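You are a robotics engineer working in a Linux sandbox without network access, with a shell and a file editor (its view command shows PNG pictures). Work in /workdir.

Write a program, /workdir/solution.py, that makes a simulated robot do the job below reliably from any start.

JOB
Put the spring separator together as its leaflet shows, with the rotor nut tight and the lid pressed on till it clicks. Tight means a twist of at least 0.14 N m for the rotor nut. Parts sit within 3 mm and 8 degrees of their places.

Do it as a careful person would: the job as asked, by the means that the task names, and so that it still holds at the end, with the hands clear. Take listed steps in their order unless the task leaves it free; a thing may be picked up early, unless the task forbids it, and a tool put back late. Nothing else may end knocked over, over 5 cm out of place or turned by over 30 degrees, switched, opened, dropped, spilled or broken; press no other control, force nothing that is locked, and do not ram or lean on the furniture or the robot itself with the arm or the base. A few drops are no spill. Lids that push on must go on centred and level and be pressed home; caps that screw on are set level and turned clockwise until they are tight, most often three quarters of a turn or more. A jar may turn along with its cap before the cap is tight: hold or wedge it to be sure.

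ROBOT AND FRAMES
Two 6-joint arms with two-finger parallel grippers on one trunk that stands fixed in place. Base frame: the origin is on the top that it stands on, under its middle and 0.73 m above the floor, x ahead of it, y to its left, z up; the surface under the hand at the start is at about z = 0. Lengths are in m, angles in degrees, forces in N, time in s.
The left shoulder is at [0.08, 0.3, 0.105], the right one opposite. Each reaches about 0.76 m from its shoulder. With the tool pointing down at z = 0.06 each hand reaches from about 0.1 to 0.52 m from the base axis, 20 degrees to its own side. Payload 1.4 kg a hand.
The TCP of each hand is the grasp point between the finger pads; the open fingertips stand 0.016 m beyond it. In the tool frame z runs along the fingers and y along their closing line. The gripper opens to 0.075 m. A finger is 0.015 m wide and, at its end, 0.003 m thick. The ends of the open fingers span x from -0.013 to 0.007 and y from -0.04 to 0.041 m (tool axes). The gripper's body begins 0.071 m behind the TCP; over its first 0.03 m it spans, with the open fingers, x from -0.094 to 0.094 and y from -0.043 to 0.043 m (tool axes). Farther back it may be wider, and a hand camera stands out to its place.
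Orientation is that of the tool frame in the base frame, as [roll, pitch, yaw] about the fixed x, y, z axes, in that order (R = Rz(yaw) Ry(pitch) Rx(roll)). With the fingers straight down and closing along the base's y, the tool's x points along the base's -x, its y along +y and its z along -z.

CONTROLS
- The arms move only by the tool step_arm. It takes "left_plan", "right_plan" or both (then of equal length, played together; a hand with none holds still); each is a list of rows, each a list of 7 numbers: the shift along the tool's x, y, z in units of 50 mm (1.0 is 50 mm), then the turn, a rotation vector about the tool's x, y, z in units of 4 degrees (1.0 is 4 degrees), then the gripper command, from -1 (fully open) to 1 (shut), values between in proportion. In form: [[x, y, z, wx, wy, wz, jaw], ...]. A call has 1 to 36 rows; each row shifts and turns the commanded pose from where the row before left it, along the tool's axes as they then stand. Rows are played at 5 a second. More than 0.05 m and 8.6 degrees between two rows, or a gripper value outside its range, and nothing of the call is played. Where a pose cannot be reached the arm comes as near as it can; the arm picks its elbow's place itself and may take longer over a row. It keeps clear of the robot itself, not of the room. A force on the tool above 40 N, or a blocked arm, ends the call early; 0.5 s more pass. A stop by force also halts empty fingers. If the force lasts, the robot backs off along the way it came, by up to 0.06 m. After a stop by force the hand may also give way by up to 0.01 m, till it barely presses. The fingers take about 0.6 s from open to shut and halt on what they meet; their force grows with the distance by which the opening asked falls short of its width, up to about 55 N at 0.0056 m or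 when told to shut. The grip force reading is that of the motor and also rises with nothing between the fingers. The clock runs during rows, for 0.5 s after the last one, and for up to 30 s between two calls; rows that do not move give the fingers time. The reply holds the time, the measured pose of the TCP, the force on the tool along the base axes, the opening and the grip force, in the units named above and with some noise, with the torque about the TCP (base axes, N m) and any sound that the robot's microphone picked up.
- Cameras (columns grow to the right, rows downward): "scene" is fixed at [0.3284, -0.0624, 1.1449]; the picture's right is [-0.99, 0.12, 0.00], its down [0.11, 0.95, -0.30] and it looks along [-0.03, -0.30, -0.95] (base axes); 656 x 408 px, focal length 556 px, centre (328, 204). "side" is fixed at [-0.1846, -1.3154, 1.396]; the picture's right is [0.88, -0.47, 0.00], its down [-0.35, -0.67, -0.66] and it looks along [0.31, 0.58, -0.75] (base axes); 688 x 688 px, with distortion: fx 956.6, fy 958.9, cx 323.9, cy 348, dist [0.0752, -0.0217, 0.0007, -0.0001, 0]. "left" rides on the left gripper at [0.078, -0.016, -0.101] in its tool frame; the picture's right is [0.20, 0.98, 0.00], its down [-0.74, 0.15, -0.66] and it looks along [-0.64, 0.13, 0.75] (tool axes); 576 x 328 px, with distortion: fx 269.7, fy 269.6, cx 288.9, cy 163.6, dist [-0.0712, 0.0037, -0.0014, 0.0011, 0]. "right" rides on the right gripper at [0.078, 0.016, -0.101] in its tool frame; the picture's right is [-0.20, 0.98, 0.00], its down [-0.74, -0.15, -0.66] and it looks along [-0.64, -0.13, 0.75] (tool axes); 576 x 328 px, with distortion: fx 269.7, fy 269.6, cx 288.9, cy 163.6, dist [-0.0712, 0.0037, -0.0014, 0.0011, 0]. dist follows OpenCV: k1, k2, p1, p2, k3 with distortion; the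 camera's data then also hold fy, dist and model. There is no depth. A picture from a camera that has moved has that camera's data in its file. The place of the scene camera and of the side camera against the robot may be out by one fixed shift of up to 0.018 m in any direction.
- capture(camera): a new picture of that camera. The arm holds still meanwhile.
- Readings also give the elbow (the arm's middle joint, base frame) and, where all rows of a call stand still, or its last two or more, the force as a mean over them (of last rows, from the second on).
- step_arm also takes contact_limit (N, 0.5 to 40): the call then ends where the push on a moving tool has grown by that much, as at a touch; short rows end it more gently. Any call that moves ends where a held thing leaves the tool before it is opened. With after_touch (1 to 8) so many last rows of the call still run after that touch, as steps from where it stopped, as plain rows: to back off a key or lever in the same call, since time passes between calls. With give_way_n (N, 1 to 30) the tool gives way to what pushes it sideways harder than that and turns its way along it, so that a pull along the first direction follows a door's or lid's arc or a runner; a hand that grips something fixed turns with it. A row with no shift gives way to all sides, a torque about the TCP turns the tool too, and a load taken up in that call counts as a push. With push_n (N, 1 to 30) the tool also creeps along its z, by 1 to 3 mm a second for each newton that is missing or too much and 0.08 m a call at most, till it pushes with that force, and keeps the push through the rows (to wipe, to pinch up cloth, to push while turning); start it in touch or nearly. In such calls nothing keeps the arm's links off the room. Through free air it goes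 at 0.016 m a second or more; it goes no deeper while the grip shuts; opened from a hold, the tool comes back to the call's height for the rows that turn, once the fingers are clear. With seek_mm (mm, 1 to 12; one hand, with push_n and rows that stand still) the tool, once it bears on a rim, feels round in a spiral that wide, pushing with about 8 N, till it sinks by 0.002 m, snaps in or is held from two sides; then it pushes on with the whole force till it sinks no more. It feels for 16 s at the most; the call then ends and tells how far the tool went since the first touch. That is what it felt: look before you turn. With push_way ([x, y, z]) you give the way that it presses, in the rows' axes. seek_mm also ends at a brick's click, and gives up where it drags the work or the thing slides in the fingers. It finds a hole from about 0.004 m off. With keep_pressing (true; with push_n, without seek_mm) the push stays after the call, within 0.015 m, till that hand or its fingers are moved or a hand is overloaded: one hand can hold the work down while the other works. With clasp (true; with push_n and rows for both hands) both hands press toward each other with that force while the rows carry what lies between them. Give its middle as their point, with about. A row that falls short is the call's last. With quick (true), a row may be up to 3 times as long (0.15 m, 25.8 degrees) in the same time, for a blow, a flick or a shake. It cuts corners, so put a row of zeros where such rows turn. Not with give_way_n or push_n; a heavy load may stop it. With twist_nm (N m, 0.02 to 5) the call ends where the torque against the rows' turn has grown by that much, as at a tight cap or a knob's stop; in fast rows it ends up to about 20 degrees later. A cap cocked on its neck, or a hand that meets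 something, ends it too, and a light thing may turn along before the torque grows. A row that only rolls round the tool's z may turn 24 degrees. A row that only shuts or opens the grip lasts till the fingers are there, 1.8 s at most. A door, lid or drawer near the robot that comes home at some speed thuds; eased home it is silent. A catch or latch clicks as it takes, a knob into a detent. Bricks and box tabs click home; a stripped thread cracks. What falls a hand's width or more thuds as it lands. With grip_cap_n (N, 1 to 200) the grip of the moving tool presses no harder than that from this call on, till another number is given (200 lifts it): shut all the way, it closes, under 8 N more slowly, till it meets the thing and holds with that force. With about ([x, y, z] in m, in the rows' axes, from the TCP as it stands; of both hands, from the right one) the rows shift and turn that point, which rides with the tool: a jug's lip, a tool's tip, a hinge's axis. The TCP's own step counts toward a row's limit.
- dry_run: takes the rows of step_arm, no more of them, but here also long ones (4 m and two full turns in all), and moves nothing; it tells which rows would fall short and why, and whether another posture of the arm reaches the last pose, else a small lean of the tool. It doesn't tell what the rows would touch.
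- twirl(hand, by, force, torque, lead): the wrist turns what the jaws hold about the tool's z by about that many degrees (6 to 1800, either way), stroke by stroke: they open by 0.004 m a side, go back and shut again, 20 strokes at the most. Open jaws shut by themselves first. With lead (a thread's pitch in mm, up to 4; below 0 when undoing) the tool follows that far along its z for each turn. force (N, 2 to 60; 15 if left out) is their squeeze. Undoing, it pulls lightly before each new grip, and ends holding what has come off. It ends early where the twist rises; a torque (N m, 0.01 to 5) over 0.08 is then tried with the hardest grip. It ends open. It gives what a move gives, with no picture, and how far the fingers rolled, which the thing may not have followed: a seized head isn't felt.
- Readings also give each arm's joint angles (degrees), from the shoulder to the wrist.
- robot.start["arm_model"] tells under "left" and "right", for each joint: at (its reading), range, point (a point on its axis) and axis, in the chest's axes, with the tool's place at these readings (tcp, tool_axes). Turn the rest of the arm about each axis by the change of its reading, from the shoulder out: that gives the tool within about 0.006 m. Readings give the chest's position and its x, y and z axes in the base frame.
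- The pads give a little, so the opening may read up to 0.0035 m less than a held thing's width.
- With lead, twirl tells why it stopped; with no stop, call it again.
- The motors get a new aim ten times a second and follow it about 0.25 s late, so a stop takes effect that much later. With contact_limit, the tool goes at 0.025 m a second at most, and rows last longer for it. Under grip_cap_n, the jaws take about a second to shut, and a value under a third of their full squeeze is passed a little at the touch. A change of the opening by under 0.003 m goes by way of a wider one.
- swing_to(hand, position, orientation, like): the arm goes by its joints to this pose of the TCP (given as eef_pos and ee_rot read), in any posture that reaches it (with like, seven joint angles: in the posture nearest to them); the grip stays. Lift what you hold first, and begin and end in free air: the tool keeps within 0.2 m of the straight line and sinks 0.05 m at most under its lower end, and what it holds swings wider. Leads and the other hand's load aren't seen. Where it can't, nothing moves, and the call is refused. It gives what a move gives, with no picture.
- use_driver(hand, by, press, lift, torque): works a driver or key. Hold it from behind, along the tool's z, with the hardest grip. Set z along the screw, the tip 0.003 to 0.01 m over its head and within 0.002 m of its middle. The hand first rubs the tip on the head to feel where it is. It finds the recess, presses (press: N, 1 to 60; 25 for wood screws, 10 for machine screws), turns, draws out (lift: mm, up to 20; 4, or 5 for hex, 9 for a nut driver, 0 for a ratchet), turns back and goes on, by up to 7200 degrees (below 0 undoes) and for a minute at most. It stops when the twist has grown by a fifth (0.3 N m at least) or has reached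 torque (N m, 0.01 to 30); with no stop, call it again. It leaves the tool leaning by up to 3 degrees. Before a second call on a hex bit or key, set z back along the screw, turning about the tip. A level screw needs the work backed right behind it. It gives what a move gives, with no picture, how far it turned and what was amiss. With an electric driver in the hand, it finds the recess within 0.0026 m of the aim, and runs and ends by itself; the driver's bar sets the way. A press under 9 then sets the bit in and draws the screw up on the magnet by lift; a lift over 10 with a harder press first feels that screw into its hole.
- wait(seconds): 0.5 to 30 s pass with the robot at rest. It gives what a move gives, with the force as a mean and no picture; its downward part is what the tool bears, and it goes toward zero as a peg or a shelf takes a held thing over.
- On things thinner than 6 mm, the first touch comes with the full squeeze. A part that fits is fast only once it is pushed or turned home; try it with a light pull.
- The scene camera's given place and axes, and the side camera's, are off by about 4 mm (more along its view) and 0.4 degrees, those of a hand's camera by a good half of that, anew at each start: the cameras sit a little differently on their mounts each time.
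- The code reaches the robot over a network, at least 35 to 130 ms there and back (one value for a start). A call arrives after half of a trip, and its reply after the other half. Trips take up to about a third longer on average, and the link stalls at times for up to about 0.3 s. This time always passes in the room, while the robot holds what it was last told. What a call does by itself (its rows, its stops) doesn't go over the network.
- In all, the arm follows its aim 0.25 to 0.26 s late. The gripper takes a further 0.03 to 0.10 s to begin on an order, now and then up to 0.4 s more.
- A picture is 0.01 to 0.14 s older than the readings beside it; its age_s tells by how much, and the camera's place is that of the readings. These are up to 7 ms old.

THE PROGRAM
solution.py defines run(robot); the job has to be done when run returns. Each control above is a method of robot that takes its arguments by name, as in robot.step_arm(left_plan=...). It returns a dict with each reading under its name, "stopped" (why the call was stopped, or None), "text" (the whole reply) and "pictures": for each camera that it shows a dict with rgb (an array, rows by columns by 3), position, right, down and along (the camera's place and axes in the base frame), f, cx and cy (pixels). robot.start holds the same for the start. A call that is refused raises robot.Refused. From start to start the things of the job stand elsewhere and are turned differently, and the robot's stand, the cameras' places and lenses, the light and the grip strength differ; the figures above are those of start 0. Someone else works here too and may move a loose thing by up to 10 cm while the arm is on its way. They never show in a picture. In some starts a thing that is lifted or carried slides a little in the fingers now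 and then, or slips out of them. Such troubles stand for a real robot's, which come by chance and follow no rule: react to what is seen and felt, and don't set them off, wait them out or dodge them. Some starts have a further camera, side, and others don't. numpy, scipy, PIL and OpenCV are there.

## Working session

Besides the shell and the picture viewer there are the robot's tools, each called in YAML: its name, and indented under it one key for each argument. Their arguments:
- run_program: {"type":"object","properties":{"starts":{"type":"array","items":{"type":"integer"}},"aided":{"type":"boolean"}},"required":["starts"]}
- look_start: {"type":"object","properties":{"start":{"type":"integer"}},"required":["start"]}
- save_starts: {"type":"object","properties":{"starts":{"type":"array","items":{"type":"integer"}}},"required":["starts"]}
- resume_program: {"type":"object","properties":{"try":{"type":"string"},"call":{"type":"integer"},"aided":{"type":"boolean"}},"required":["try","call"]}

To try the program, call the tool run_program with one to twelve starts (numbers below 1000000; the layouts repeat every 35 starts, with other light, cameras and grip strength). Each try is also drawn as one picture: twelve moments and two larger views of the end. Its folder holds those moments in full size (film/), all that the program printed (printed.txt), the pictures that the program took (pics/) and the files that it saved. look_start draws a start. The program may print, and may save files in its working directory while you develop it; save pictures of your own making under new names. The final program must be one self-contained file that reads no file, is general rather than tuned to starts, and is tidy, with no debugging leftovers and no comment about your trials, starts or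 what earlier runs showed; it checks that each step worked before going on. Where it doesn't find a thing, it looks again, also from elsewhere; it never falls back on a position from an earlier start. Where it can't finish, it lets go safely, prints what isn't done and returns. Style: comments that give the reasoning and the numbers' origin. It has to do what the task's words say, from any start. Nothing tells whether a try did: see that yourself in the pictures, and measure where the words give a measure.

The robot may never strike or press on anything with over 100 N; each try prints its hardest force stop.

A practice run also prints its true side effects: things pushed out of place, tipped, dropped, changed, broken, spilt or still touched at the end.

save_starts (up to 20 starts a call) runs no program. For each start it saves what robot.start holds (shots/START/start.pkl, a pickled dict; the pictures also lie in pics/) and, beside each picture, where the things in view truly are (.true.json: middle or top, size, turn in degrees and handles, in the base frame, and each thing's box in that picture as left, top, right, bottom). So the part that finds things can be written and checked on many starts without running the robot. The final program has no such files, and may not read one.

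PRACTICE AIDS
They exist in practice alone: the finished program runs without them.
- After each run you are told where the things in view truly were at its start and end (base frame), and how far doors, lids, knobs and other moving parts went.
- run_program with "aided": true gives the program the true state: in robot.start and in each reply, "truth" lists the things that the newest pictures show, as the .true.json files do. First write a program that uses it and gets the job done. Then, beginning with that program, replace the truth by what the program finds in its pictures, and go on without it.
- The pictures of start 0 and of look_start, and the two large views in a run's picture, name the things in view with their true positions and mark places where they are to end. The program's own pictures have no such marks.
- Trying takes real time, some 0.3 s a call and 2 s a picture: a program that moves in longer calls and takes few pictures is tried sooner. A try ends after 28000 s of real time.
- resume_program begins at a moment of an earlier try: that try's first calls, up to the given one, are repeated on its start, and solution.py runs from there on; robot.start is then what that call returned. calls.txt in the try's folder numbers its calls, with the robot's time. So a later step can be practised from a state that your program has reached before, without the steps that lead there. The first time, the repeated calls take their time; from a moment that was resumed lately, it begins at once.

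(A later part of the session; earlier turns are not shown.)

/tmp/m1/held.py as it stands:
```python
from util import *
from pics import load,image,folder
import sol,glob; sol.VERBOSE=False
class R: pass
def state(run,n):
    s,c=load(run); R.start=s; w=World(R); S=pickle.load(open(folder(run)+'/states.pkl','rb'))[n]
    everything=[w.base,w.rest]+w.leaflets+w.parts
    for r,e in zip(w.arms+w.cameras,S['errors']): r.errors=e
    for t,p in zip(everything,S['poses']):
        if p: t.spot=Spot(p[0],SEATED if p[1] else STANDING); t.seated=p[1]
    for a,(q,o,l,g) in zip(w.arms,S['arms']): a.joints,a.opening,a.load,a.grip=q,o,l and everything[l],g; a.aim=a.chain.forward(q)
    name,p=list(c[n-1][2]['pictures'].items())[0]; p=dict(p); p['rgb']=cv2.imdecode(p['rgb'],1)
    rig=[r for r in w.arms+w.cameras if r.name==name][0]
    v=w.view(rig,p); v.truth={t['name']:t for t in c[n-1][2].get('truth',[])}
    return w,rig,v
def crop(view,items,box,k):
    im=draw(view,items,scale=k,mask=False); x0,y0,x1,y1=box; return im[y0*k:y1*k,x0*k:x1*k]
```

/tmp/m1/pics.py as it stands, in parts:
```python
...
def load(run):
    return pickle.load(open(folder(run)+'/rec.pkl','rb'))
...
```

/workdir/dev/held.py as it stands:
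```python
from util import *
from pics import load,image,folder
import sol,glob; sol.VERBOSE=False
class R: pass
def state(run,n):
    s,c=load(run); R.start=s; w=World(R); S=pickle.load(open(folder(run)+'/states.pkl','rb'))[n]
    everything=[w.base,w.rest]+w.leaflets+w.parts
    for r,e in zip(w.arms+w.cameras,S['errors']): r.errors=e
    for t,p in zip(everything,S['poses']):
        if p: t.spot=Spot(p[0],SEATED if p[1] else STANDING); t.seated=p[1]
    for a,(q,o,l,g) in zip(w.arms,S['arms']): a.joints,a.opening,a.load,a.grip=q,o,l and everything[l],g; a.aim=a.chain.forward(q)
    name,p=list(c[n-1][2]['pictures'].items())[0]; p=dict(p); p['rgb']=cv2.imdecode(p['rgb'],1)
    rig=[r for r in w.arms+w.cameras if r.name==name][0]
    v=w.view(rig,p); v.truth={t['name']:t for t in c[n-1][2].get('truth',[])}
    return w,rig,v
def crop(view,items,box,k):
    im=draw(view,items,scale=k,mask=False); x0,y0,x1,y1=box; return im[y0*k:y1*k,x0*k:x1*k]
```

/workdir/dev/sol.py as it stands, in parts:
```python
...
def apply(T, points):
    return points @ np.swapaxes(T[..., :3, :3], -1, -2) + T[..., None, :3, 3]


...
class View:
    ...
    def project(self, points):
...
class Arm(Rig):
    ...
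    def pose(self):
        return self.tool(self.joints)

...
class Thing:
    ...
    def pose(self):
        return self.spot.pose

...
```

run_program:
  starts: [152,153,154,155,156,157,158,159,160,161,162,163]
  aided: true

```text
start 152: the program ran to its end; ended at 536 s after 353 calls; force stops 0; side effects: none; picture: runs/038_start152/film.png
truly, at the start (base frame, m): catch cup middle [0.382, -0.061, 0.028], turned -72.0 degrees; orange rotor middle [0.261, 0.117, 0.013], turned -173.0 degrees; separator drum middle [0.409, 0.072, 0.031], turned -93.0 degrees; chute gate middle [0.12, -0.099, 0.006], turned -176.0 degrees; feed hopper middle [0.043, -0.139, 0.023], turned -88.0 degrees; rotor nut middle [0.261, 0.035, 0.007], turned 46.0 degrees; drum lid middle [0.148, 0.006, 0.014], turned -120.0 degrees; thumb nut middle [0.333, 0.333, 0.007], turned 90.0 degrees; press bridge middle [0.413, 0.368, 0.006], turned -86.0 degrees; thumb nut middle [0.323, 0.403, 0.007], turned 90.0 degrees; spring separator leaflet middle [0.579, -0.069, 0.133], turned -91.0 degrees; hand press leaflet middle [0.582, 0.538, 0.133], turned -90.0 degrees; gate rest middle [0.188, -0.102, 0.007], turned 0.0 degrees; brass die middle [0.193, 0.523, 0.008], turned -84.0 degrees; return spring middle [0.308, 0.688, 0.025], turned 90.0 degrees; press ram middle [0.398, 0.723, 0.045], turned -95.0 degrees
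truly, at the end (base frame, m): catch cup middle [0.299, -0.13, 0.034], turned -73.0 degrees; orange rotor middle [0.298, -0.032, 0.086], turned 180.0 degrees; separator drum middle [0.299, -0.063, 0.101], turned -90.0 degrees; chute gate middle [0.299, -0.098, 0.118], turned 90.0 degrees; feed hopper middle [0.299, -0.031, 0.16], turned -103.0 degrees; rotor nut middle [0.298, -0.032, 0.106], turned 84.0 degrees; drum lid middle [0.298, -0.031, 0.139], turned -120.0 degrees; palm knob middle [0.233, 0.378, 0.015], turned 90.0 degrees; thumb nut middle [0.323, 0.403, 0.007], turned 90.0 degrees; press ram middle [0.398, 0.723, 0.045], turned -95.0 degrees; thumb nut middle [0.333, 0.333, 0.007], turned 90.0 degrees; press bridge middle [0.413, 0.368, 0.006], turned -86.0 degrees
The separator is put together.
calls 353 real 939 cpu 45 rss 205

start 153: the program ran to its end; ended at 648 s after 407 calls; force stops 0; side effects: none; picture: runs/038_start153/film.png
truly, at the start (base frame, m): catch cup middle [0.281, 0.015, 0.028], turned 50.0 degrees; orange rotor middle [0.453, -0.103, 0.013], turned 8.0 degrees; separator drum middle [0.419, 0.012, 0.031], turned -176.0 degrees; chute gate middle [0.395, -0.334, 0.006], turned 18.0 degrees; feed hopper middle [0.13, -0.092, 0.023], turned 79.0 degrees; rotor nut middle [0.261, 0.106, 0.007], turned -23.0 degrees; drum lid middle [0.292, -0.302, 0.014], turned -112.0 degrees; thumb nut middle [0.383, 0.283, 0.007], turned 90.0 degrees; thumb nut middle [0.373, 0.353, 0.007], turned 90.0 degrees; press bridge middle [0.463, 0.318, 0.006], turned -86.0 degrees; gate rest middle [0.238, -0.152, 0.007], turned 0.0 degrees; spring separator leaflet middle [0.633, -0.135, 0.133], turned -90.0 degrees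; hand press leaflet middle [0.632, 0.488, 0.133], turned -90.0 degrees; return spring middle [0.358, 0.638, 0.025], turned 90.0 degrees; press ram middle [0.448, 0.673, 0.045], turned -95.0 degrees; return spring middle [0.343, 0.708, 0.025], turned 160.0 degrees
truly, at the end (base frame, m): catch cup middle [0.347, -0.18, 0.034], turned 19.0 degrees; orange rotor middle [0.348, -0.082, 0.086], turned 90.0 degrees; separator drum middle [0.348, -0.113, 0.101], turned -91.0 degrees; chute gate middle [0.347, -0.149, 0.118], turned 89.0 degrees; feed hopper middle [0.348, -0.081, 0.16], turned 92.0 degrees; rotor nut middle [0.348, -0.082, 0.106], turned 39.0 degrees; drum lid middle [0.348, -0.081, 0.139], turned -39.0 degrees; return spring middle [0.358, 0.638, 0.025], turned 90.0 degrees; return spring middle [0.343, 0.708, 0.025], turned 160.0 degrees; thumb nut middle [0.373, 0.353, 0.007], turned 90.0 degrees; press ram middle [0.448, 0.673, 0.045], turned -95.0 degrees; thumb nut middle [0.383, 0.283, 0.007], turned 90.0 degrees
The separator is put together.
calls 407 real 1113 cpu 70 rss 207

start 154: the program ran to its end; ended at 609 s after 375 calls; force stops 0; side effects: none; picture: runs/038_start154/film.png
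truly, at the start (base frame, m): catch cup middle [0.481, 0.197, 0.028], turned 18.0 degrees; orange rotor middle [0.072, -0.112, 0.013], turned 61.0 degrees; separator drum middle [0.384, 0.012, 0.031], turned -94.0 degrees; chute gate middle [0.149, 0.097, 0.006], turned 167.0 degrees; feed hopper middle [0.377, -0.273, 0.023], turned 41.0 degrees; rotor nut middle [0.222, -0.169, 0.007], turned 127.0 degrees; drum lid middle [0.236, -0.256, 0.014], turned -92.0 degrees; thumb nut middle [0.333, 0.333, 0.007], turned 90.0 degrees; press bridge middle [0.413, 0.368, 0.006], turned -86.0 degrees; thumb nut middle [0.323, 0.403, 0.007], turned 90.0 degrees; palm knob middle [0.233, 0.378, 0.015], turned 90.0 degrees; spring separator leaflet middle [0.564, -0.098, 0.133], turned -91.0 degrees; hand press leaflet middle [0.582, 0.538, 0.133], turned -90.0 degrees; gate rest middle [0.188, -0.102, 0.007], turned 0.0 degrees; brass die middle [0.193, 0.523, 0.008], turned -84.0 degrees; return spring middle [0.308, 0.688, 0.025], turned 90.0 degrees
truly, at the end (base frame, m): catch cup middle [0.297, -0.13, 0.034], turned -13.0 degrees; orange rotor middle [0.298, -0.032, 0.086], turned 91.0 degrees; separator drum middle [0.298, -0.063, 0.101], turned -91.0 degrees; chute gate middle [0.297, -0.098, 0.118], turned 89.0 degrees; feed hopper middle [0.298, -0.031, 0.16], turned -2.0 degrees; rotor nut middle [0.298, -0.032, 0.106], turned 119.0 degrees; drum lid middle [0.298, -0.031, 0.139], turned -151.0 degrees; brass die middle [0.193, 0.523, 0.008], turned -84.0 degrees; palm knob middle [0.233, 0.378, 0.015], turned 90.0 degrees; thumb nut middle [0.323, 0.403, 0.007], turned 90.0 degrees; press ram middle [0.398, 0.723, 0.045], turned -95.0 degrees; thumb nut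 middle [0.333, 0.333, 0.007], turned 90.0 degrees; press bridge middle [0.413, 0.368, 0.006], turned -86.0 degrees
Setback: the chute gate is not where it was
Setback: the chute gate is not in its seat
The separator is put together.
calls 375 real 1096 cpu 58 rss 228

start 155: the program ran to its end; ended at 689 s after 422 calls; force stops 0; side effects: none; picture: runs/038_start155/film.png
truly, at the start (base frame, m): catch cup middle [0.465, -0.116, 0.028], turned -157.0 degrees; orange rotor middle [0.276, 0.071, 0.013], turned -131.0 degrees; separator drum middle [0.406, 0.109, 0.031], turned 110.0 degrees; chute gate middle [0.225, -0.258, 0.006], turned 48.0 degrees; feed hopper middle [0.427, -0.275, 0.023], turned 54.0 degrees; rotor nut middle [0.589, 0.131, 0.007], turned 46.0 degrees; drum lid middle [0.119, -0.143, 0.014], turned 157.0 degrees; thumb nut middle [0.383, 0.283, 0.007], turned 90.0 degrees; thumb nut middle [0.373, 0.353, 0.007], turned 90.0 degrees; press bridge middle [0.463, 0.318, 0.006], turned -86.0 degrees; palm knob middle [0.283, 0.328, 0.015], turned 90.0 degrees; gate rest middle [0.238, -0.152, 0.007], turned 0.0 degrees; spring separator leaflet middle [0.632, -0.122, 0.133], turned -90.0 degrees; hand press leaflet middle [0.632, 0.488, 0.133], turned -90.0 degrees; return spring middle [0.358, 0.638, 0.025], turned 90.0 degrees; press ram middle [0.448, 0.673, 0.045], turned -95.0 degrees
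truly, at the end (base frame, m): catch cup middle [0.348, -0.18, 0.034], turned -142.0 degrees; orange rotor middle [0.348, -0.082, 0.086], turned -90.0 degrees; separator drum middle [0.348, -0.113, 0.101], turned -90.0 degrees; chute gate middle [0.348, -0.149, 0.118], turned 90.0 degrees; feed hopper middle [0.348, -0.08, 0.16], turned 99.0 degrees; rotor nut middle [0.348, -0.082, 0.106], turned 75.0 degrees; drum lid middle [0.348, -0.081, 0.139], turned 171.0 degrees; brass die middle [0.243, 0.473, 0.008], turned -84.0 degrees; return spring middle [0.358, 0.638, 0.025], turned 90.0 degrees; return spring middle [0.343, 0.708, 0.025], turned 160.0 degrees; palm knob middle [0.283, 0.328, 0.015], turned 90.0 degrees; thumb nut middle [0.373, 0.353, 0.007], turned 90.0 degrees; press ram middle [0.448, 0.673, 0.045], turned -95.0 degrees; thumb nut middle [0.383, 0.283, 0.007], turned 90.0 degrees
The separator is put together.
calls 422 real 1163 cpu 82 rss 213

start 156: the program ran to its end; ended at 901 s after 515 calls; force stops 0; side effects: none; picture: runs/038_start156/film.png
truly, at the start (base frame, m): catch cup middle [0.453, -0.039, 0.028], turned -7.0 degrees; orange rotor middle [0.149, 0.157, 0.013], turned -134.0 degrees; separator drum middle [0.4, 0.206, 0.031], turned -178.0 degrees; chute gate middle [0.427, -0.214, 0.006], turned -60.0 degrees; feed hopper middle [0.446, -0.13, 0.023], turned 42.0 degrees; rotor nut middle [0.218, 0.024, 0.007], turned 90.0 degrees; drum lid middle [0.329, -0.225, 0.014], turned -50.0 degrees; thumb nut middle [0.383, 0.333, 0.007], turned 90.0 degrees; press bridge middle [0.463, 0.368, 0.006], turned -86.0 degrees; thumb nut middle [0.373, 0.403, 0.007], turned 90.0 degrees; palm knob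 middle [0.283, 0.378, 0.015], turned 90.0 degrees; gate rest middle [0.238, -0.102, 0.007], turned 0.0 degrees; hand press leaflet middle [0.632, 0.538, 0.133], turned -90.0 degrees; spring separator leaflet middle [0.632, -0.021, 0.133], turned -89.0 degrees; press ram middle [0.448, 0.723, 0.045], turned -95.0 degrees
truly, at the end (base frame, m): catch cup middle [0.348, -0.13, 0.034], turned 8.0 degrees; orange rotor middle [0.348, -0.032, 0.086], turned -89.0 degrees; separator drum middle [0.348, -0.064, 0.101], turned -89.0 degrees; chute gate middle [0.348, -0.1, 0.118], turned 90.0 degrees; feed hopper middle [0.348, -0.032, 0.16], turned 1.0 degrees; rotor nut middle [0.348, -0.032, 0.106], turned -150.0 degrees; drum lid middle [0.348, -0.032, 0.139], turned -66.0 degrees; brass die middle [0.243, 0.523, 0.008], turned -84.0 degrees; palm knob middle [0.283, 0.378, 0.015], turned 90.0 degrees; return spring middle [0.358, 0.688, 0.025], turned 90.0 degrees; return spring middle [0.343, 0.758, 0.025], turned 160.0 degrees; thumb nut middle [0.373, 0.403, 0.007], turned 90.0 degrees; thumb nut middle [0.383, 0.333, 0.007], turned 90.0 degrees; press ram middle [0.448, 0.723, 0.045], turned -95.0 degrees; press bridge middle [0.463, 0.368, 0.006], turned -86.0 degrees
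Setback: the rotor nut wants a second look
Setback: the rotor nut slipped out
Setback: the nut is upside down
Setback: the rotor nut wants a second look
Setback: the rotor nut is not where it was
Setback: the nut is upside down
Setback: the rotor nut wants a second look
The separator is put together.
calls 515 real 1552 cpu 170 rss 232

start 157: the program ran to its end; ended at 530 s after 366 calls; force stops 0; side effects: none; picture: runs/038_start157/film.png
truly, at the start (base frame, m): catch cup middle [0.196, 0.002, 0.028], turned -35.0 degrees; orange rotor middle [0.172, 0.136, 0.013], turned -98.0 degrees; separator drum middle [0.371, 0.167, 0.031], turned -153.0 degrees; chute gate middle [0.314, -0.226, 0.006], turned -124.0 degrees; feed hopper middle [0.175, -0.181, 0.023], turned 34.0 degrees; rotor nut middle [0.434, -0.029, 0.007], turned -13.0 degrees; drum lid middle [0.416, -0.252, 0.014], turned 4.0 degrees; thumb nut middle [0.333, 0.333, 0.007], turned 90.0 degrees; press bridge middle [0.413, 0.368, 0.006], turned -86.0 degrees; thumb nut middle [0.323, 0.403, 0.007], turned 90.0 degrees; palm knob middle [0.233, 0.378, 0.015], turned 90.0 degrees; spring separator leaflet middle [0.582, -0.072, 0.133], turned -90.0 degrees; hand press leaflet middle [0.582, 0.538, 0.133], turned -90.0 degrees; gate rest middle [0.188, -0.102, 0.007], turned 0.0 degrees; brass die middle [0.193, 0.523, 0.008], turned -84.0 degrees; return spring middle [0.308, 0.688, 0.025], turned 90.0 degrees
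truly, at the end (base frame, m): catch cup middle [0.298, -0.13, 0.034], turned 159.0 degrees; orange rotor middle [0.298, -0.032, 0.086], turned -91.0 degrees; separator drum middle [0.299, -0.063, 0.101], turned -89.0 degrees; chute gate middle [0.299, -0.098, 0.118], turned 91.0 degrees; feed hopper middle [0.298, -0.03, 0.16], turned -26.0 degrees; rotor nut middle [0.298, -0.032, 0.106], turned 9.0 degrees; drum lid middle [0.298, -0.031, 0.139], turned 65.0 degrees; palm knob middle [0.233, 0.378, 0.015], turned 90.0 degrees; thumb nut middle [0.323, 0.403, 0.007], turned 90.0 degrees; thumb nut middle [0.333, 0.333, 0.007], turned 90.0 degrees; press ram middle [0.398, 0.723, 0.045], turned -95.0 degrees; press bridge middle [0.413, 0.368, 0.006], turned -86.0 degrees; hand press leaflet middle [0.582, 0.538, 0.133], turned -90.0 degrees
The separator is put together.
calls 366 real 943 cpu 41 rss 207

start 158: the program ran to its end; ended at 568 s after 374 calls; force stops 0; side effects: none; picture: runs/038_start158/film.png
truly, at the start (base frame, m): catch cup middle [0.445, -0.296, 0.028], turned -70.0 degrees; orange rotor middle [0.189, -0.192, 0.013], turned -117.0 degrees; separator drum middle [0.363, -0.14, 0.031], turned 103.0 degrees; chute gate middle [0.359, -0.38, 0.013], turned -12.0 degrees; feed hopper middle [0.429, -0.453, 0.023], turned 149.0 degrees; rotor nut middle [0.216, -0.296, 0.007], turned 91.0 degrees; drum lid middle [0.18, -0.462, 0.014], turned 117.0 degrees; return spring middle [0.358, 0.438, 0.025], turned 90.0 degrees; thumb nut middle [0.373, 0.153, 0.007], turned 90.0 degrees; brass die middle [0.243, 0.273, 0.008], turned -84.0 degrees; gate rest middle [0.238, -0.352, 0.007], turned 0.0 degrees;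 press ram middle [0.448, 0.473, 0.045], turned -95.0 degrees; spring separator leaflet middle [0.623, -0.312, 0.133], turned -89.0 degrees; press bridge middle [0.463, 0.118, 0.006], turned -86.0 degrees; hand press leaflet middle [0.632, 0.288, 0.133], turned -90.0 degrees; palm knob middle [0.283, 0.128, 0.015], turned 90.0 degrees
truly, at the end (base frame, m): catch cup middle [0.348, -0.38, 0.034], turned 78.0 degrees; orange rotor middle [0.348, -0.282, 0.086], turned -180.0 degrees; separator drum middle [0.347, -0.314, 0.101], turned -91.0 degrees; chute gate middle [0.346, -0.35, 0.118], turned 89.0 degrees; feed hopper middle [0.348, -0.282, 0.16], turned -122.0 degrees; rotor nut middle [0.348, -0.282, 0.106], turned -109.0 degrees; drum lid middle [0.348, -0.282, 0.139], turned 131.0 degrees; brass die middle [0.243, 0.273, 0.008], turned -84.0 degrees; palm knob middle [0.283, 0.128, 0.015], turned 90.0 degrees; return spring middle [0.358, 0.438, 0.025], turned 90.0 degrees; thumb nut middle [0.373, 0.153, 0.007], turned 90.0 degrees; return spring middle [0.343, 0.508, 0.025], turned 160.0 degrees; thumb nut middle [0.383, 0.083, 0.007], turned 90.0 degrees; press ram middle [0.448, 0.473, 0.045], turned -95.0 degrees; gate rest middle [0.238, -0.352, 0.007], turned 0.0 degrees; press bridge middle [0.463, 0.118, 0.006], turned -86.0 degrees
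Setback: the catch cup is not where it was
The separator is put together.
calls 374 real 990 cpu 63 rss 210

start 159: the program ran to its end; ended at 1134 s after 396 calls; force stops 0; side effects: none; picture: runs/038_start159/film.png
truly, at the start (base frame, m): catch cup middle [0.259, -0.352, 0.028], turned -73.0 degrees; orange rotor middle [0.451, 0.054, 0.013], turned 5.0 degrees; separator drum middle [0.414, -0.057, 0.031], turned -175.0 degrees; chute gate middle [0.281, -0.098, 0.008], turned 0.0 degrees; feed hopper middle [0.439, -0.302, 0.023], turned 36.0 degrees; rotor nut middle [0.156, -0.322, 0.007], turned -47.0 degrees; drum lid middle [0.189, -0.057, 0.014], turned -40.0 degrees; thumb nut middle [0.373, 0.303, 0.007], turned 90.0 degrees; thumb nut middle [0.383, 0.233, 0.007], turned 90.0 degrees; press bridge middle [0.463, 0.268, 0.006], turned -86.0 degrees; palm knob middle [0.283, 0.278, 0.015], turned 90.0 degrees; gate rest middle [0.238, -0.202, 0.007], turned 0.0 degrees; hand press leaflet middle [0.632, 0.438, 0.133], turned -90.0 degrees; spring separator leaflet middle [0.617, -0.101, 0.133], turned -86.0 degrees; return spring middle [0.358, 0.588, 0.025], turned 90.0 degrees; press ram middle [0.448, 0.623, 0.045], turned -95.0 degrees
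truly, at the end (base frame, m): catch cup middle [0.348, -0.229, 0.034], turned -147.0 degrees; orange rotor middle [0.348, -0.132, 0.086], turned 0.0 degrees; separator drum middle [0.414, -0.057, 0.031], turned -175.0 degrees; chute gate middle [0.281, -0.098, 0.008], turned 0.0 degrees; feed hopper middle [0.439, -0.302, 0.023], turned 36.0 degrees; rotor nut middle [0.082, -0.279, 0.007], turned -47.0 degrees; drum lid middle [0.189, -0.057, 0.014], turned -40.0 degrees; brass die middle [0.243, 0.423, 0.008], turned -84.0 degrees; palm knob middle [0.283, 0.278, 0.015], turned 90.0 degrees; thumb nut middle [0.373, 0.303, 0.007], turned 90.0 degrees
Setback: the rotor nut is not where it was
Setback: the rotor nut is nowhere to be seen
Setback: the rotor nut is nowhere to be seen
Setback: there is no way to grasp the rotor nut
Setback: there is no way to grasp the rotor nut
Setback: the rotor nut is nowhere to be seen
Setback: the rotor nut is nowhere to be seen
Setback: the rotor nut is nowhere to be seen
Setback: the rotor nut is nowhere to be seen
Setback: the rotor nut is nowhere to be seen
Not fitted: rotor nut, drum, chute gate, lid, hopper
calls 396 real 1580 cpu 297 rss 291

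start 160: the program ran to its end; ended at 622 s after 407 calls; force stops 0; side effects: none; picture: runs/038_start160/film.png
truly, at the start (base frame, m): catch cup middle [0.449, -0.346, 0.028], turned -114.0 degrees; orange rotor middle [0.468, -0.155, 0.013], turned -108.0 degrees; separator drum middle [0.32, -0.087, 0.031], turned -130.0 degrees; chute gate middle [0.173, -0.221, 0.006], turned 84.0 degrees; feed hopper middle [0.352, -0.334, 0.023], turned -146.0 degrees; rotor nut middle [0.138, -0.375, 0.007], turned 114.0 degrees; drum lid middle [0.239, -0.352, 0.014], turned -72.0 degrees; thumb nut middle [0.373, 0.253, 0.007], turned 90.0 degrees; press bridge middle [0.463, 0.218, 0.006], turned -86.0 degrees; thumb nut middle [0.383, 0.183, 0.007], turned 90.0 degrees; palm knob middle [0.283, 0.228, 0.015], turned 90.0 degrees; gate rest middle [0.238, -0.252, 0.007], turned 0.0 degrees; brass die middle [0.243, 0.373, 0.008], turned -84.0 degrees; spring separator leaflet middle [0.632, -0.222, 0.133], turned -90.0 degrees; hand press leaflet middle [0.632, 0.388, 0.133], turned -90.0 degrees; return spring middle [0.358, 0.538, 0.025], turned 90.0 degrees
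truly, at the end (base frame, m): catch cup middle [0.348, -0.28, 0.034], turned -100.0 degrees; orange rotor middle [0.348, -0.182, 0.086], turned 0.0 degrees; separator drum middle [0.349, -0.213, 0.101], turned -89.0 degrees; chute gate middle [0.349, -0.248, 0.118], turned 91.0 degrees; feed hopper middle [0.348, -0.18, 0.16], turned -56.0 degrees; rotor nut middle [0.348, -0.182, 0.106], turned 73.0 degrees; drum lid middle [0.348, -0.181, 0.139], turned -12.0 degrees; return spring middle [0.358, 0.538, 0.025], turned 90.0 degrees; brass die middle [0.243, 0.373, 0.008], turned -84.0 degrees; press ram middle [0.448, 0.573, 0.045], turned -95.0 degrees; palm knob middle [0.283, 0.228, 0.015], turned 90.0 degrees; thumb nut middle [0.373, 0.253, 0.007], turned 90.0 degrees; thumb nut middle [0.383, 0.183, 0.007], turned 90.0 degrees; hand press leaflet middle [0.632, 0.388, 0.133], turned -90.0 degrees; press bridge middle [0.463, 0.218, 0.006], turned -86.0 degrees; gate rest middle [0.238, -0.252, 0.007], turned 0.0 degrees
The separator is put together.
calls 407 real 1054 cpu 68 rss 210

start 161: the program ran to its end; ended at 590 s after 369 calls; force stops 0; side effects: none; picture: runs/038_start161/film.png
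truly, at the start (base frame, m): catch cup middle [0.426, -0.084, 0.028], turned -152.0 degrees; orange rotor middle [0.21, 0.154, 0.013], turned -167.0 degrees; separator drum middle [0.39, 0.107, 0.031], turned -2.0 degrees; chute gate middle [0.239, -0.234, 0.006], turned -90.0 degrees; feed hopper middle [0.308, -0.243, 0.023], turned 150.0 degrees; rotor nut middle [0.268, 0.0, 0.007], turned 102.0 degrees; drum lid middle [0.42, -0.324, 0.014], turned -166.0 degrees; thumb nut middle [0.383, 0.333, 0.007], turned 90.0 degrees; press bridge middle [0.463, 0.368, 0.006], turned -86.0 degrees; thumb nut middle [0.373, 0.403, 0.007], turned 90.0 degrees; palm knob middle [0.283, 0.378, 0.015], turned 90.0 degrees; gate rest middle [0.238, -0.102, 0.007], turned 0.0 degrees; brass die middle [0.243, 0.523, 0.008], turned -84.0 degrees; spring separator leaflet middle [0.626, -0.066, 0.133], turned -89.0 degrees; hand press leaflet middle [0.632, 0.538, 0.133], turned -90.0 degrees; return spring middle [0.358, 0.688, 0.025], turned 90.0 degrees
truly, at the end (base frame, m): catch cup middle [0.347, -0.13, 0.034], turned -153.0 degrees; orange rotor middle [0.348, -0.032, 0.086], turned 180.0 degrees; separator drum middle [0.347, -0.063, 0.101], turned -91.0 degrees; chute gate middle [0.346, -0.1, 0.118], turned 89.0 degrees; feed hopper middle [0.348, -0.031, 0.16], turned 103.0 degrees; rotor nut middle [0.348, -0.032, 0.106], turned -93.0 degrees; drum lid middle [0.348, -0.031, 0.139], turned -94.0 degrees; brass die middle [0.243, 0.523, 0.008], turned -84.0 degrees; palm knob middle [0.283, 0.378, 0.015], turned 90.0 degrees; return spring middle [0.358, 0.688, 0.025], turned 90.0 degrees; thumb nut middle [0.373, 0.403, 0.007], turned 90.0 degrees; thumb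 nut middle [0.383, 0.333, 0.007], turned 90.0 degrees; press ram middle [0.448, 0.723, 0.045], turned -95.0 degrees; press bridge middle [0.463, 0.368, 0.006], turned -86.0 degrees
Setback: the drum wants a second look
The separator is put together.
calls 369 real 1020 cpu 56 rss 206

start 162: the program ran to its end; ended at 602 s after 385 calls; force stops 0; side effects: none; picture: runs/038_start162/film.png
truly, at the start (base frame, m): catch cup middle [0.376, -0.136, 0.028], turned -85.0 degrees; orange rotor middle [0.256, 0.125, 0.013], turned -91.0 degrees; separator drum middle [0.394, -0.015, 0.031], turned 92.0 degrees; chute gate middle [0.381, -0.317, 0.006], turned 108.0 degrees; feed hopper middle [0.193, -0.361, 0.023], turned -144.0 degrees; rotor nut middle [0.176, -0.145, 0.007], turned 87.0 degrees; drum lid middle [0.046, -0.117, 0.014], turned -179.0 degrees; press bridge middle [0.413, 0.268, 0.006], turned -86.0 degrees; thumb nut middle [0.323, 0.303, 0.007], turned 90.0 degrees; thumb nut middle [0.333, 0.233, 0.007], turned 90.0 degrees; palm knob middle [0.233, 0.278, 0.015], turned 90.0 degrees; spring separator leaflet middle [0.58, -0.169, 0.133], turned -91.0 degrees; hand press leaflet middle [0.582, 0.438, 0.133], turned -90.0 degrees; gate rest middle [0.188, -0.202, 0.007], turned 0.0 degrees; brass die middle [0.193, 0.423, 0.008], turned -84.0 degrees; press ram middle [0.398, 0.623, 0.045], turned -95.0 degrees
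truly, at the end (base frame, m): catch cup middle [0.298, -0.23, 0.034], turned -40.0 degrees; orange rotor middle [0.298, -0.132, 0.086], turned -90.0 degrees; separator drum middle [0.298, -0.163, 0.101], turned -90.0 degrees; chute gate middle [0.299, -0.199, 0.118], turned 90.0 degrees; feed hopper middle [0.298, -0.131, 0.16], turned -54.0 degrees; rotor nut middle [0.298, -0.132, 0.106], turned 146.0 degrees; drum lid middle [0.298, -0.131, 0.139], turned -149.0 degrees; brass die middle [0.193, 0.423, 0.008], turned -84.0 degrees; press ram middle [0.398, 0.623, 0.045], turned -95.0 degrees; palm knob middle [0.233, 0.278, 0.015], turned 90.0 degrees; thumb nut middle [0.323, 0.303, 0.007], turned 90.0 degrees; thumb nut middle [0.333, 0.233, 0.007], turned 90.0 degrees; gate rest middle [0.188, -0.202, 0.007], turned 0.0 degrees; press bridge middle [0.413, 0.268, 0.006], turned -86.0 degrees
The separator is put together.
calls 385 real 1031 cpu 55 rss 214

start 163: the program ran to its end; ended at 540 s after 349 calls; force stops 0; side effects: none; picture: runs/038_start163/film.png
truly, at the start (base frame, m): catch cup middle [0.302, 0.069, 0.028], turned 1.0 degrees; orange rotor middle [0.231, -0.065, 0.013], turned 68.0 degrees; separator drum middle [0.474, 0.074, 0.031], turned -94.0 degrees; chute gate middle [0.217, 0.117, 0.006], turned -81.0 degrees; feed hopper middle [0.478, -0.314, 0.023], turned -15.0 degrees; rotor nut middle [0.418, -0.074, 0.007], turned -178.0 degrees; drum lid middle [0.174, -0.253, 0.014], turned -11.0 degrees; thumb nut middle [0.383, 0.283, 0.007], turned 90.0 degrees; thumb nut middle [0.373, 0.353, 0.007], turned 90.0 degrees; press bridge middle [0.463, 0.318, 0.006], turned -86.0 degrees; gate rest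 middle [0.238, -0.152, 0.007], turned 0.0 degrees; spring separator leaflet middle [0.632, -0.122, 0.133], turned -90.0 degrees; hand press leaflet middle [0.632, 0.488, 0.133], turned -90.0 degrees; press ram middle [0.448, 0.673, 0.045], turned -95.0 degrees
truly, at the end (base frame, m): catch cup middle [0.348, -0.18, 0.034], turned 121.0 degrees; orange rotor middle [0.348, -0.082, 0.086], turned 0.0 degrees; separator drum middle [0.349, -0.114, 0.101], turned -89.0 degrees; chute gate middle [0.349, -0.149, 0.118], turned 91.0 degrees; feed hopper middle [0.348, -0.082, 0.16], turned 31.0 degrees; rotor nut middle [0.348, -0.082, 0.106], turned -30.0 degrees; drum lid middle [0.348, -0.082, 0.139], turned -54.0 degrees; palm knob middle [0.283, 0.328, 0.015], turned 90.0 degrees; thumb nut middle [0.373, 0.353, 0.007], turned 90.0 degrees; press ram middle [0.448, 0.673, 0.045], turned -95.0 degrees; thumb nut middle [0.383, 0.283, 0.007], turned 90.0 degrees
The separator is put together.
calls 349 real 928 cpu 46 rss 210
```

```bash
cd /workdir/dev; export OMP_NUM_THREADS=1 OPENBLAS_NUM_THREADS=1; grep -n "ERRAND\|SETBACK\|^verify\|^released\|REPLY\|way up\|^search\|^tighten\|^seated\|press 2.5\|CKPT" ../runs/038_start156/log.txt | awk -F: '$1>150' | cut -c1-170 | head -90; cat > t73.py <<'EOF'
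from held import *
run=sys.argv[1]
s,c=load(run); last=None
for i,x in enumerate(c):
    if x[0]=='capture' and isinstance(x[2],dict):
        a=[((1000*np.array(t['centre'])).round().tolist(),t['tilt']) for t in x[2].get('truth',[]) if t['name']==sys.argv[2]]
        if a and a!=last: print(i+1,a,end='; '); last=a
EOF
python3 t73.py 38s156 'rotor nut'
```

```text
151:CKPT 82 rss 210 cpu 25
152:ERRAND right rotor nut seat w 24.2 gap 40.2 down 0.99 cam 130 t 136.7
156:CKPT 84 rss 210 cpu 26
157:ERRAND right rotor nut seat w 24.2 gap 40.2 down 0.99 cam 130 t 140.1
167:REPLY stopped in row 10 (right hand): the held thing left the tool; the commanded pose is now the measured one {'stopped in row 10 (right hand)': 'the held thing left
168:SETBACK the rotor nut slipped out 
169:CKPT 96 rss 210 cpu 28
179:search scene rotor nut [0.76] (array([187.,  23.,   7.]), np.float64(1.0), False)
182:CKPT 99 rss 223 cpu 29
183:ERRAND right rotor nut seat w 24.2 gap 40.2 down 0.99 cam 129 t 163.8
189:search right rotor nut [] None
196:search right rotor nut [0.56 0.43] (array([184.,  23.,   7.]), np.float64(1.0), False)
198:CKPT 103 rss 223 cpu 31
199:ERRAND right rotor nut seat w 24.2 gap 40.2 down 0.99 cam 130 t 176.4
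207:  way up 0.25 0.25
212:  way up 0.25 0.25
226:   press 2.5 [ 0.16 -0.7   1.74 -0.51 -0.04 -0.08] F [ 0.4  0.  -0.4] M [ 0.01  0.02 -0.01] lag [ 0.01 -0.35 -0.05 -0.17 -0.84  0.14] open 23.5
227:   press 2.5 [ 0.21 -0.72 -1.56 -0.51 -0.04 -0.08] F [1.2 0.7 1. ] M [ 0.06 -0.04  0.01] lag [ 0.01 -0.34 -0.15 -0.08 -0.83  0.13] open 23.5
228:   press 2.5 [ 0.12 -0.57 -1.82 -0.12 -0.01 -0.13] F [2.1 0.8 3.6] M [-0.04  0.02 -0.01] lag [-0.02 -0.7  -0.3   0.04 -0.9   0.16] open 23.5
230:SETBACK the nut is upside down 
231:CKPT 128 rss 223 cpu 35
235:  way up 0.25 0.25
242:ERRAND right rotor nut (array([ 144., -166.,   12.]), np.float64(0.0)) w 24.2 gap 40.2 down 0.71 cam -17 t 231.1
248:SETBACK the rotor nut wants a second look 
249:CKPT 138 rss 223 cpu 52
252:ERRAND right rotor nut (array([ 136., -154.,   12.]), np.float64(0.0)) w 24.2 gap 40.2 down 0.71 cam -17 t 250.9
257:CKPT 140 rss 223 cpu 67
260:ERRAND right rotor nut (array([ 136., -154.,   12.]), np.float64(0.0)) w 24.2 gap 40.2 down 0.71 cam -17 t 268.8
268:search right rotor nut [] None
269:SETBACK the rotor nut is not where it was 
270:CKPT 142 rss 223 cpu 83
279:search scene rotor nut [0.59] (array([ 140., -160.,    7.]), np.float64(1.0), False)
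282:CKPT 145 rss 232 cpu 85
283:ERRAND right rotor nut seat w 24.2 gap 40.2 down 0.99 cam 130 t 295.3
290:search right rotor nut [0.6  0.51] (array([ 138., -160.,    7.]), np.float64(1.0), False)
293:CKPT 147 rss 232 cpu 87
294:ERRAND right rotor nut seat w 24.2 gap 40.2 down 0.99 cam 129 t 303.6
302:  way up 0.25 0.25
307:  way up 0.25 0.25
321:   press 2.5 [ 0.08 -0.84  2.51 -0.27 -0.22  0.  ] F [-0.3 -0.4  0.3] M [0.   0.06 0.02] lag [ 0.09 -0.62 -0.04 -0.18 -0.7   0.14] open 23.2
322:   press 2.5 [ 0.11 -0.63 -0.17 -0.47 -0.24 -0.07] F [-0.6  0.6  0.7] M [ 0.02  0.05 -0.01] lag [ 0.11 -0.38 -0.29  0.02 -0.65  0.23] open 23.2
323:   press 2.5 [-0.04 -0.23 -1.97 -0.47 -0.24  0.02] F [1.7 0.6 3.4] M [-0.02  0.01  0.01] lag [ 0.13 -0.24 -0.69  0.3  -0.65  0.15] open 23.2
325:SETBACK the nut is upside down 
326:CKPT 171 rss 232 cpu 91
331:  way up 0.25 0.25
338:ERRAND right rotor nut (array([ 136., -154.,   12.]), np.float64(0.0)) w 24.2 gap 40.2 down 0.71 cam -17 t 357.0
343:SETBACK the rotor nut wants a second look 
344:CKPT 181 rss 232 cpu 107
347:ERRAND right rotor nut (array([ 136., -154.,   12.]), np.float64(0.0)) w 24.2 gap 40.2 down 0.71 cam -17 t 376.3
352:CKPT 183 rss 232 cpu 123
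355:ERRAND right rotor nut (array([ 136., -154.,   12.]), np.float64(0.0)) w 24.2 gap 40.2 down 0.71 cam -17 t 394.9
366:  way up 0.25 0.25
371:  way up 0.34018560889441984 0.25
375:CKPT 202 rss 232 cpu 141
377:ERRAND right rotor nut (array([ 200., -200.,    0.]), np.float64(0.0)) w 24.2 gap 40.2 down 0.87 cam -6 t 434.7
386:  way up 0.4589942549083961 0.25
392:  way up 0.25 0.25
397:CKPT 217 rss 232 cpu 149
398:ERRAND right rotor nut seat w 24.2 gap 40.2 down 0.99 cam 129 t 466.6
407:  way up 0.5321319197138972 0.25
412:  way up 0.25 0.25
427:   press 2.5 [ 0.09 -0.73  5.29 -0.44 -0.08 -0.15] F [ 0.1 -0.3  2.6] M [-0.08  0.11  0.05] lag [ 0.03 -0.41 -0.69  0.45 -0.77  0.22] open 23.7
428:   press 2.5 [ 0.15 -0.63  5.27 -0.34 -0.07 -0.16] F [0.5 0.8 3.5] M [-0.03  0.11  0.03] lag [ 0.01 -0.49 -0.69  0.43 -0.78  0.22] open 23.7
429:   press 2.5 [ 0.15 -0.63  5.27 -0.34 -0.07 -0.16] F [0.9 0.4 2.2] M [-0.03  0.04  0.  ] lag [ 0.01 -0.49 -0.7   0.43 -0.79  0.22] open 23.7
431:seated rotor nut [ 0.03 -0.76  5.26 -0.49  0.12  0.46]
435:released rotor nut [ 0.72  0.45  5.46 -0.06  0.11 -0.  ]
436:CKPT 249 rss 232 cpu 156
437:tighten 248 16 -1.0
532:tightened [-0.19 -0.31  1.32  0.04 -0.04  0.  ]
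533:CKPT 394 rss 232 cpu 158
534:ERRAND right drum seat w 24 gap 40 down 0.61 cam 39 t 737.2
558:   press 2.5 [-1.66 -0.54  0.74  0.04  0.19  0.37] F [ 0.3 -0.3  0.5] M [0.17 0.13 0.01] lag [ 0.18 -0.34 -0.58 -0.52 -2.5  -0.06] open 23.5
559:seated drum [-1.66 -0.54  0.74  0.04  0.19  0.37]
564:released drum [0.01 0.02 0.01 0.   0.   0.  ]
568:verify drum True [-1.18 -0.2   0.77 -0.04  0.08  0.29]
569:CKPT 421 rss 232 cpu 160
570:ERRAND right chute gate seat w 21.6 gap 37.6 down 0.87 cam 10 t 772.9
622:seated chute gate [ 1.25 -0.39  4.01 -0.21 -0.28 -0.12]
627:released chute gate [-0.01  0.38 -0.49  0.08  1.49  0.18]
632:verify chute gate True [ 0.23  0.13 -0.69  0.4   2.85  0.63]
633:CKPT 454 rss 232 cpu 164
634:CKPT 454 rss 232 cpu 164
635:ERRAND right lid seat w 32 gap 48 down 0.92 cam 93 t 816.3
672:REPLY None {'heard': 'snap'} open 30.8
674:seated lid [ 0.14  1.04 -2.77  0.26 -0.16  0.07]
677:released lid [ 1.01  0.62  0.03 -0.17  0.27 -0.  ]
678:CKPT 485 rss 232 cpu 167
679:ERRAND right hopper seat w 56 gap 72 down 0.92 cam 110 t 857.7
710:   press 2.5 [ 0.24  0.38 -0.81  0.02 -0.05  0.06] F [-0.3 -0.1  1.9] M [ 0.01 -0.04  0.05] lag [ 0.04 -0.7  -0.38 -0.43 -0.07  0.01] open 52.9
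711:seated hopper [ 0.24  0.38 -0.81  0.02 -0.05  0.06]
5 [([218.0, 24.0, 7.0], 0)]; 92 [([217.0, 23.0, 32.0], 1)]; 98 [([196.0, 16.0, 7.0], 180)]; 111 [([196.0, 15.0, 33.0], 179)]; 114 [([348.0, -32.0, 138.0], 180)]; 117 [([349.0, -31.0, 123.0], 179)]; 130 [([148.0, -166.0, 37.0], 179)]; 136 [([150.0, -166.0, 7.0], 180)]; 155 [([150.0, -166.0, 35.0], 180)]; 157 [([349.0, -33.0, 138.0], 180)]; 160 [([349.0, -33.0, 125.0], 179)]; 173 [([150.0, -165.0, 39.0], 179)]; 194 [([147.0, -161.0, 29.0], 179)]; 196 [([150.0, -166.0, 41.0], 104)]; 202 [([149.0, -163.0, 13.0], 90)]; 209 [([149.0, -163.0, 40.0], 90)]; 211 [([211.0, -206.0, 40.0], 22)]; 217 [([209.0, -205.0, 7.0], 0)]; 227 [([208.0, -206.0, 35.0], 0)]; 229 [([347.0, -33.0, 136.0], 1)]; 232 [([348.0, -31.0, 123.0], 1)]; 249 [([348.0, -32.0, 112.0], 0)]; 394 [([348.0, -32.0, 106.0], 0)]; 
```

View /workdir/runs/038_start159/film.png

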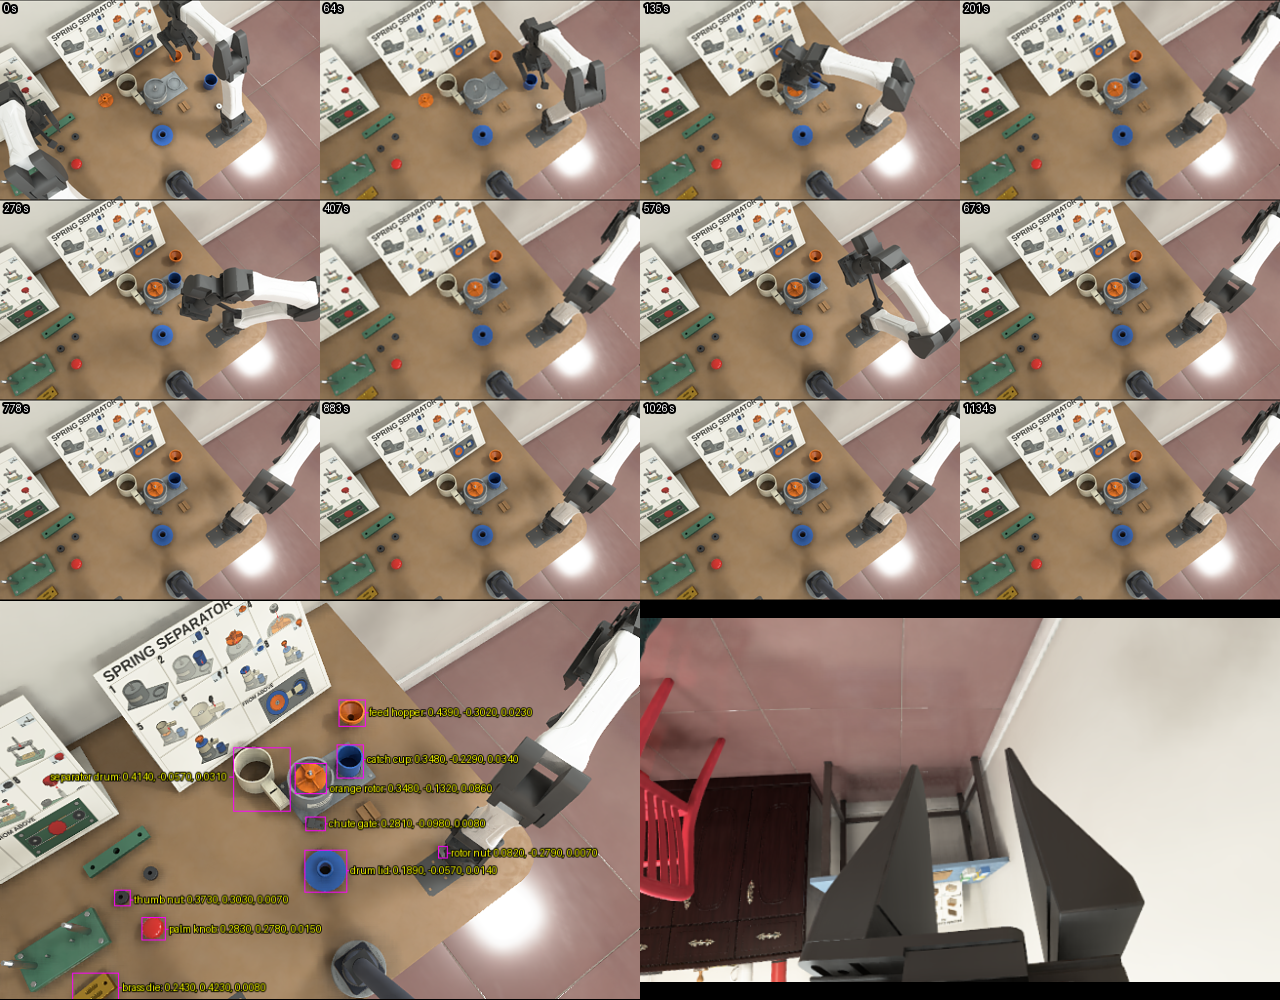

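```bash
cd /workdir/dev; export OMP_NUM_THREADS=1 OPENBLAS_NUM_THREADS=1; sed -n 236,269p ../runs/038_start156/log.txt | cut -c1-150; cat > t74.py <<'EOF'
from held import *
run=sys.argv[1]
s,c=load(run)
ims=[]
for n in map(int,sys.argv[2:]):
    w,rig,v=state(run,n)
    T=rig.pose@rig.grip if rig.load else w.nut.pose
    u=v.project(apply(v.from_base@T,np.array([[0,0,7.]])))[0].round().astype(int)
    r=40
    im=cv2.copyMakeBorder(v.rgb.astype(np.uint8),r,r,r,r,0)[u[1]:u[1]+2*r,u[0]:u[0]+2*r]
    ims.append(cv2.resize(im[...,::-1],None,fx=4,fy=4,interpolation=cv2.INTER_CUBIC))
cv2.imwrite('/tmp/a.png',np.vstack([np.hstack(ims[:4]),np.hstack(ims[4:])]))
EOF
python3 t74.py 38s156 103 111 114 136 138 140 142 227
```

```text
  load rotor nut NOT SEEN
[136]
    track rotor nut share 1.00 merit 0.33 chi 0.4
look right  rest 0.50 r nut 0.33
errand rotor nut inf
errand rotor nut 98
ERRAND right rotor nut (array([ 144., -166.,   12.]), np.float64(0.0)) w 24.2 gap 40.2 down 0.71 cam -17 t 231.1
way right 3 28 [np.int32(0), np.int32(21), 1] 0.0
[138]
    track base share 0.60 merit 0.35 chi 32.7
    track rotor nut share 1.00 merit 0.23 chi 10.6
look right h cup 0.75 rotor 0.51  rest 0.38
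SETBACK the rotor nut wants a second look 
CKPT 138 rss 223 cpu 52
errand rotor nut inf
errand rotor nut 99
ERRAND right rotor nut (array([ 136., -154.,   12.]), np.float64(0.0)) w 24.2 gap 40.2 down 0.71 cam -17 t 250.9
way right 1 26 [np.int32(0), 1] 0.0
[140]
    track base share 0.52 merit 0.26 chi 25.3
look right h cup 0.71 rotor 0.48  rest 0.47 r nut 0.41
CKPT 140 rss 223 cpu 67
errand rotor nut inf
errand rotor nut 100
ERRAND right rotor nut (array([ 136., -154.,   12.]), np.float64(0.0)) w 24.2 gap 40.2 down 0.71 cam -17 t 268.8
way right 1 26 [np.int32(0), 1] 0.1
[142]
    track gate rest share 1.00 merit 0.23 chi 34.0
    track rotor nut share 1.00 merit 0.21 chi 9.7
look right base 0.37 h cup 0.76 rotor 0.51
   cand 2 0.17 [ 302. -148.    7.]
   cand 2 0.20 [ 139. -156.    7.]
search right rotor nut [] None
SETBACK the rotor nut is not where it was 
```

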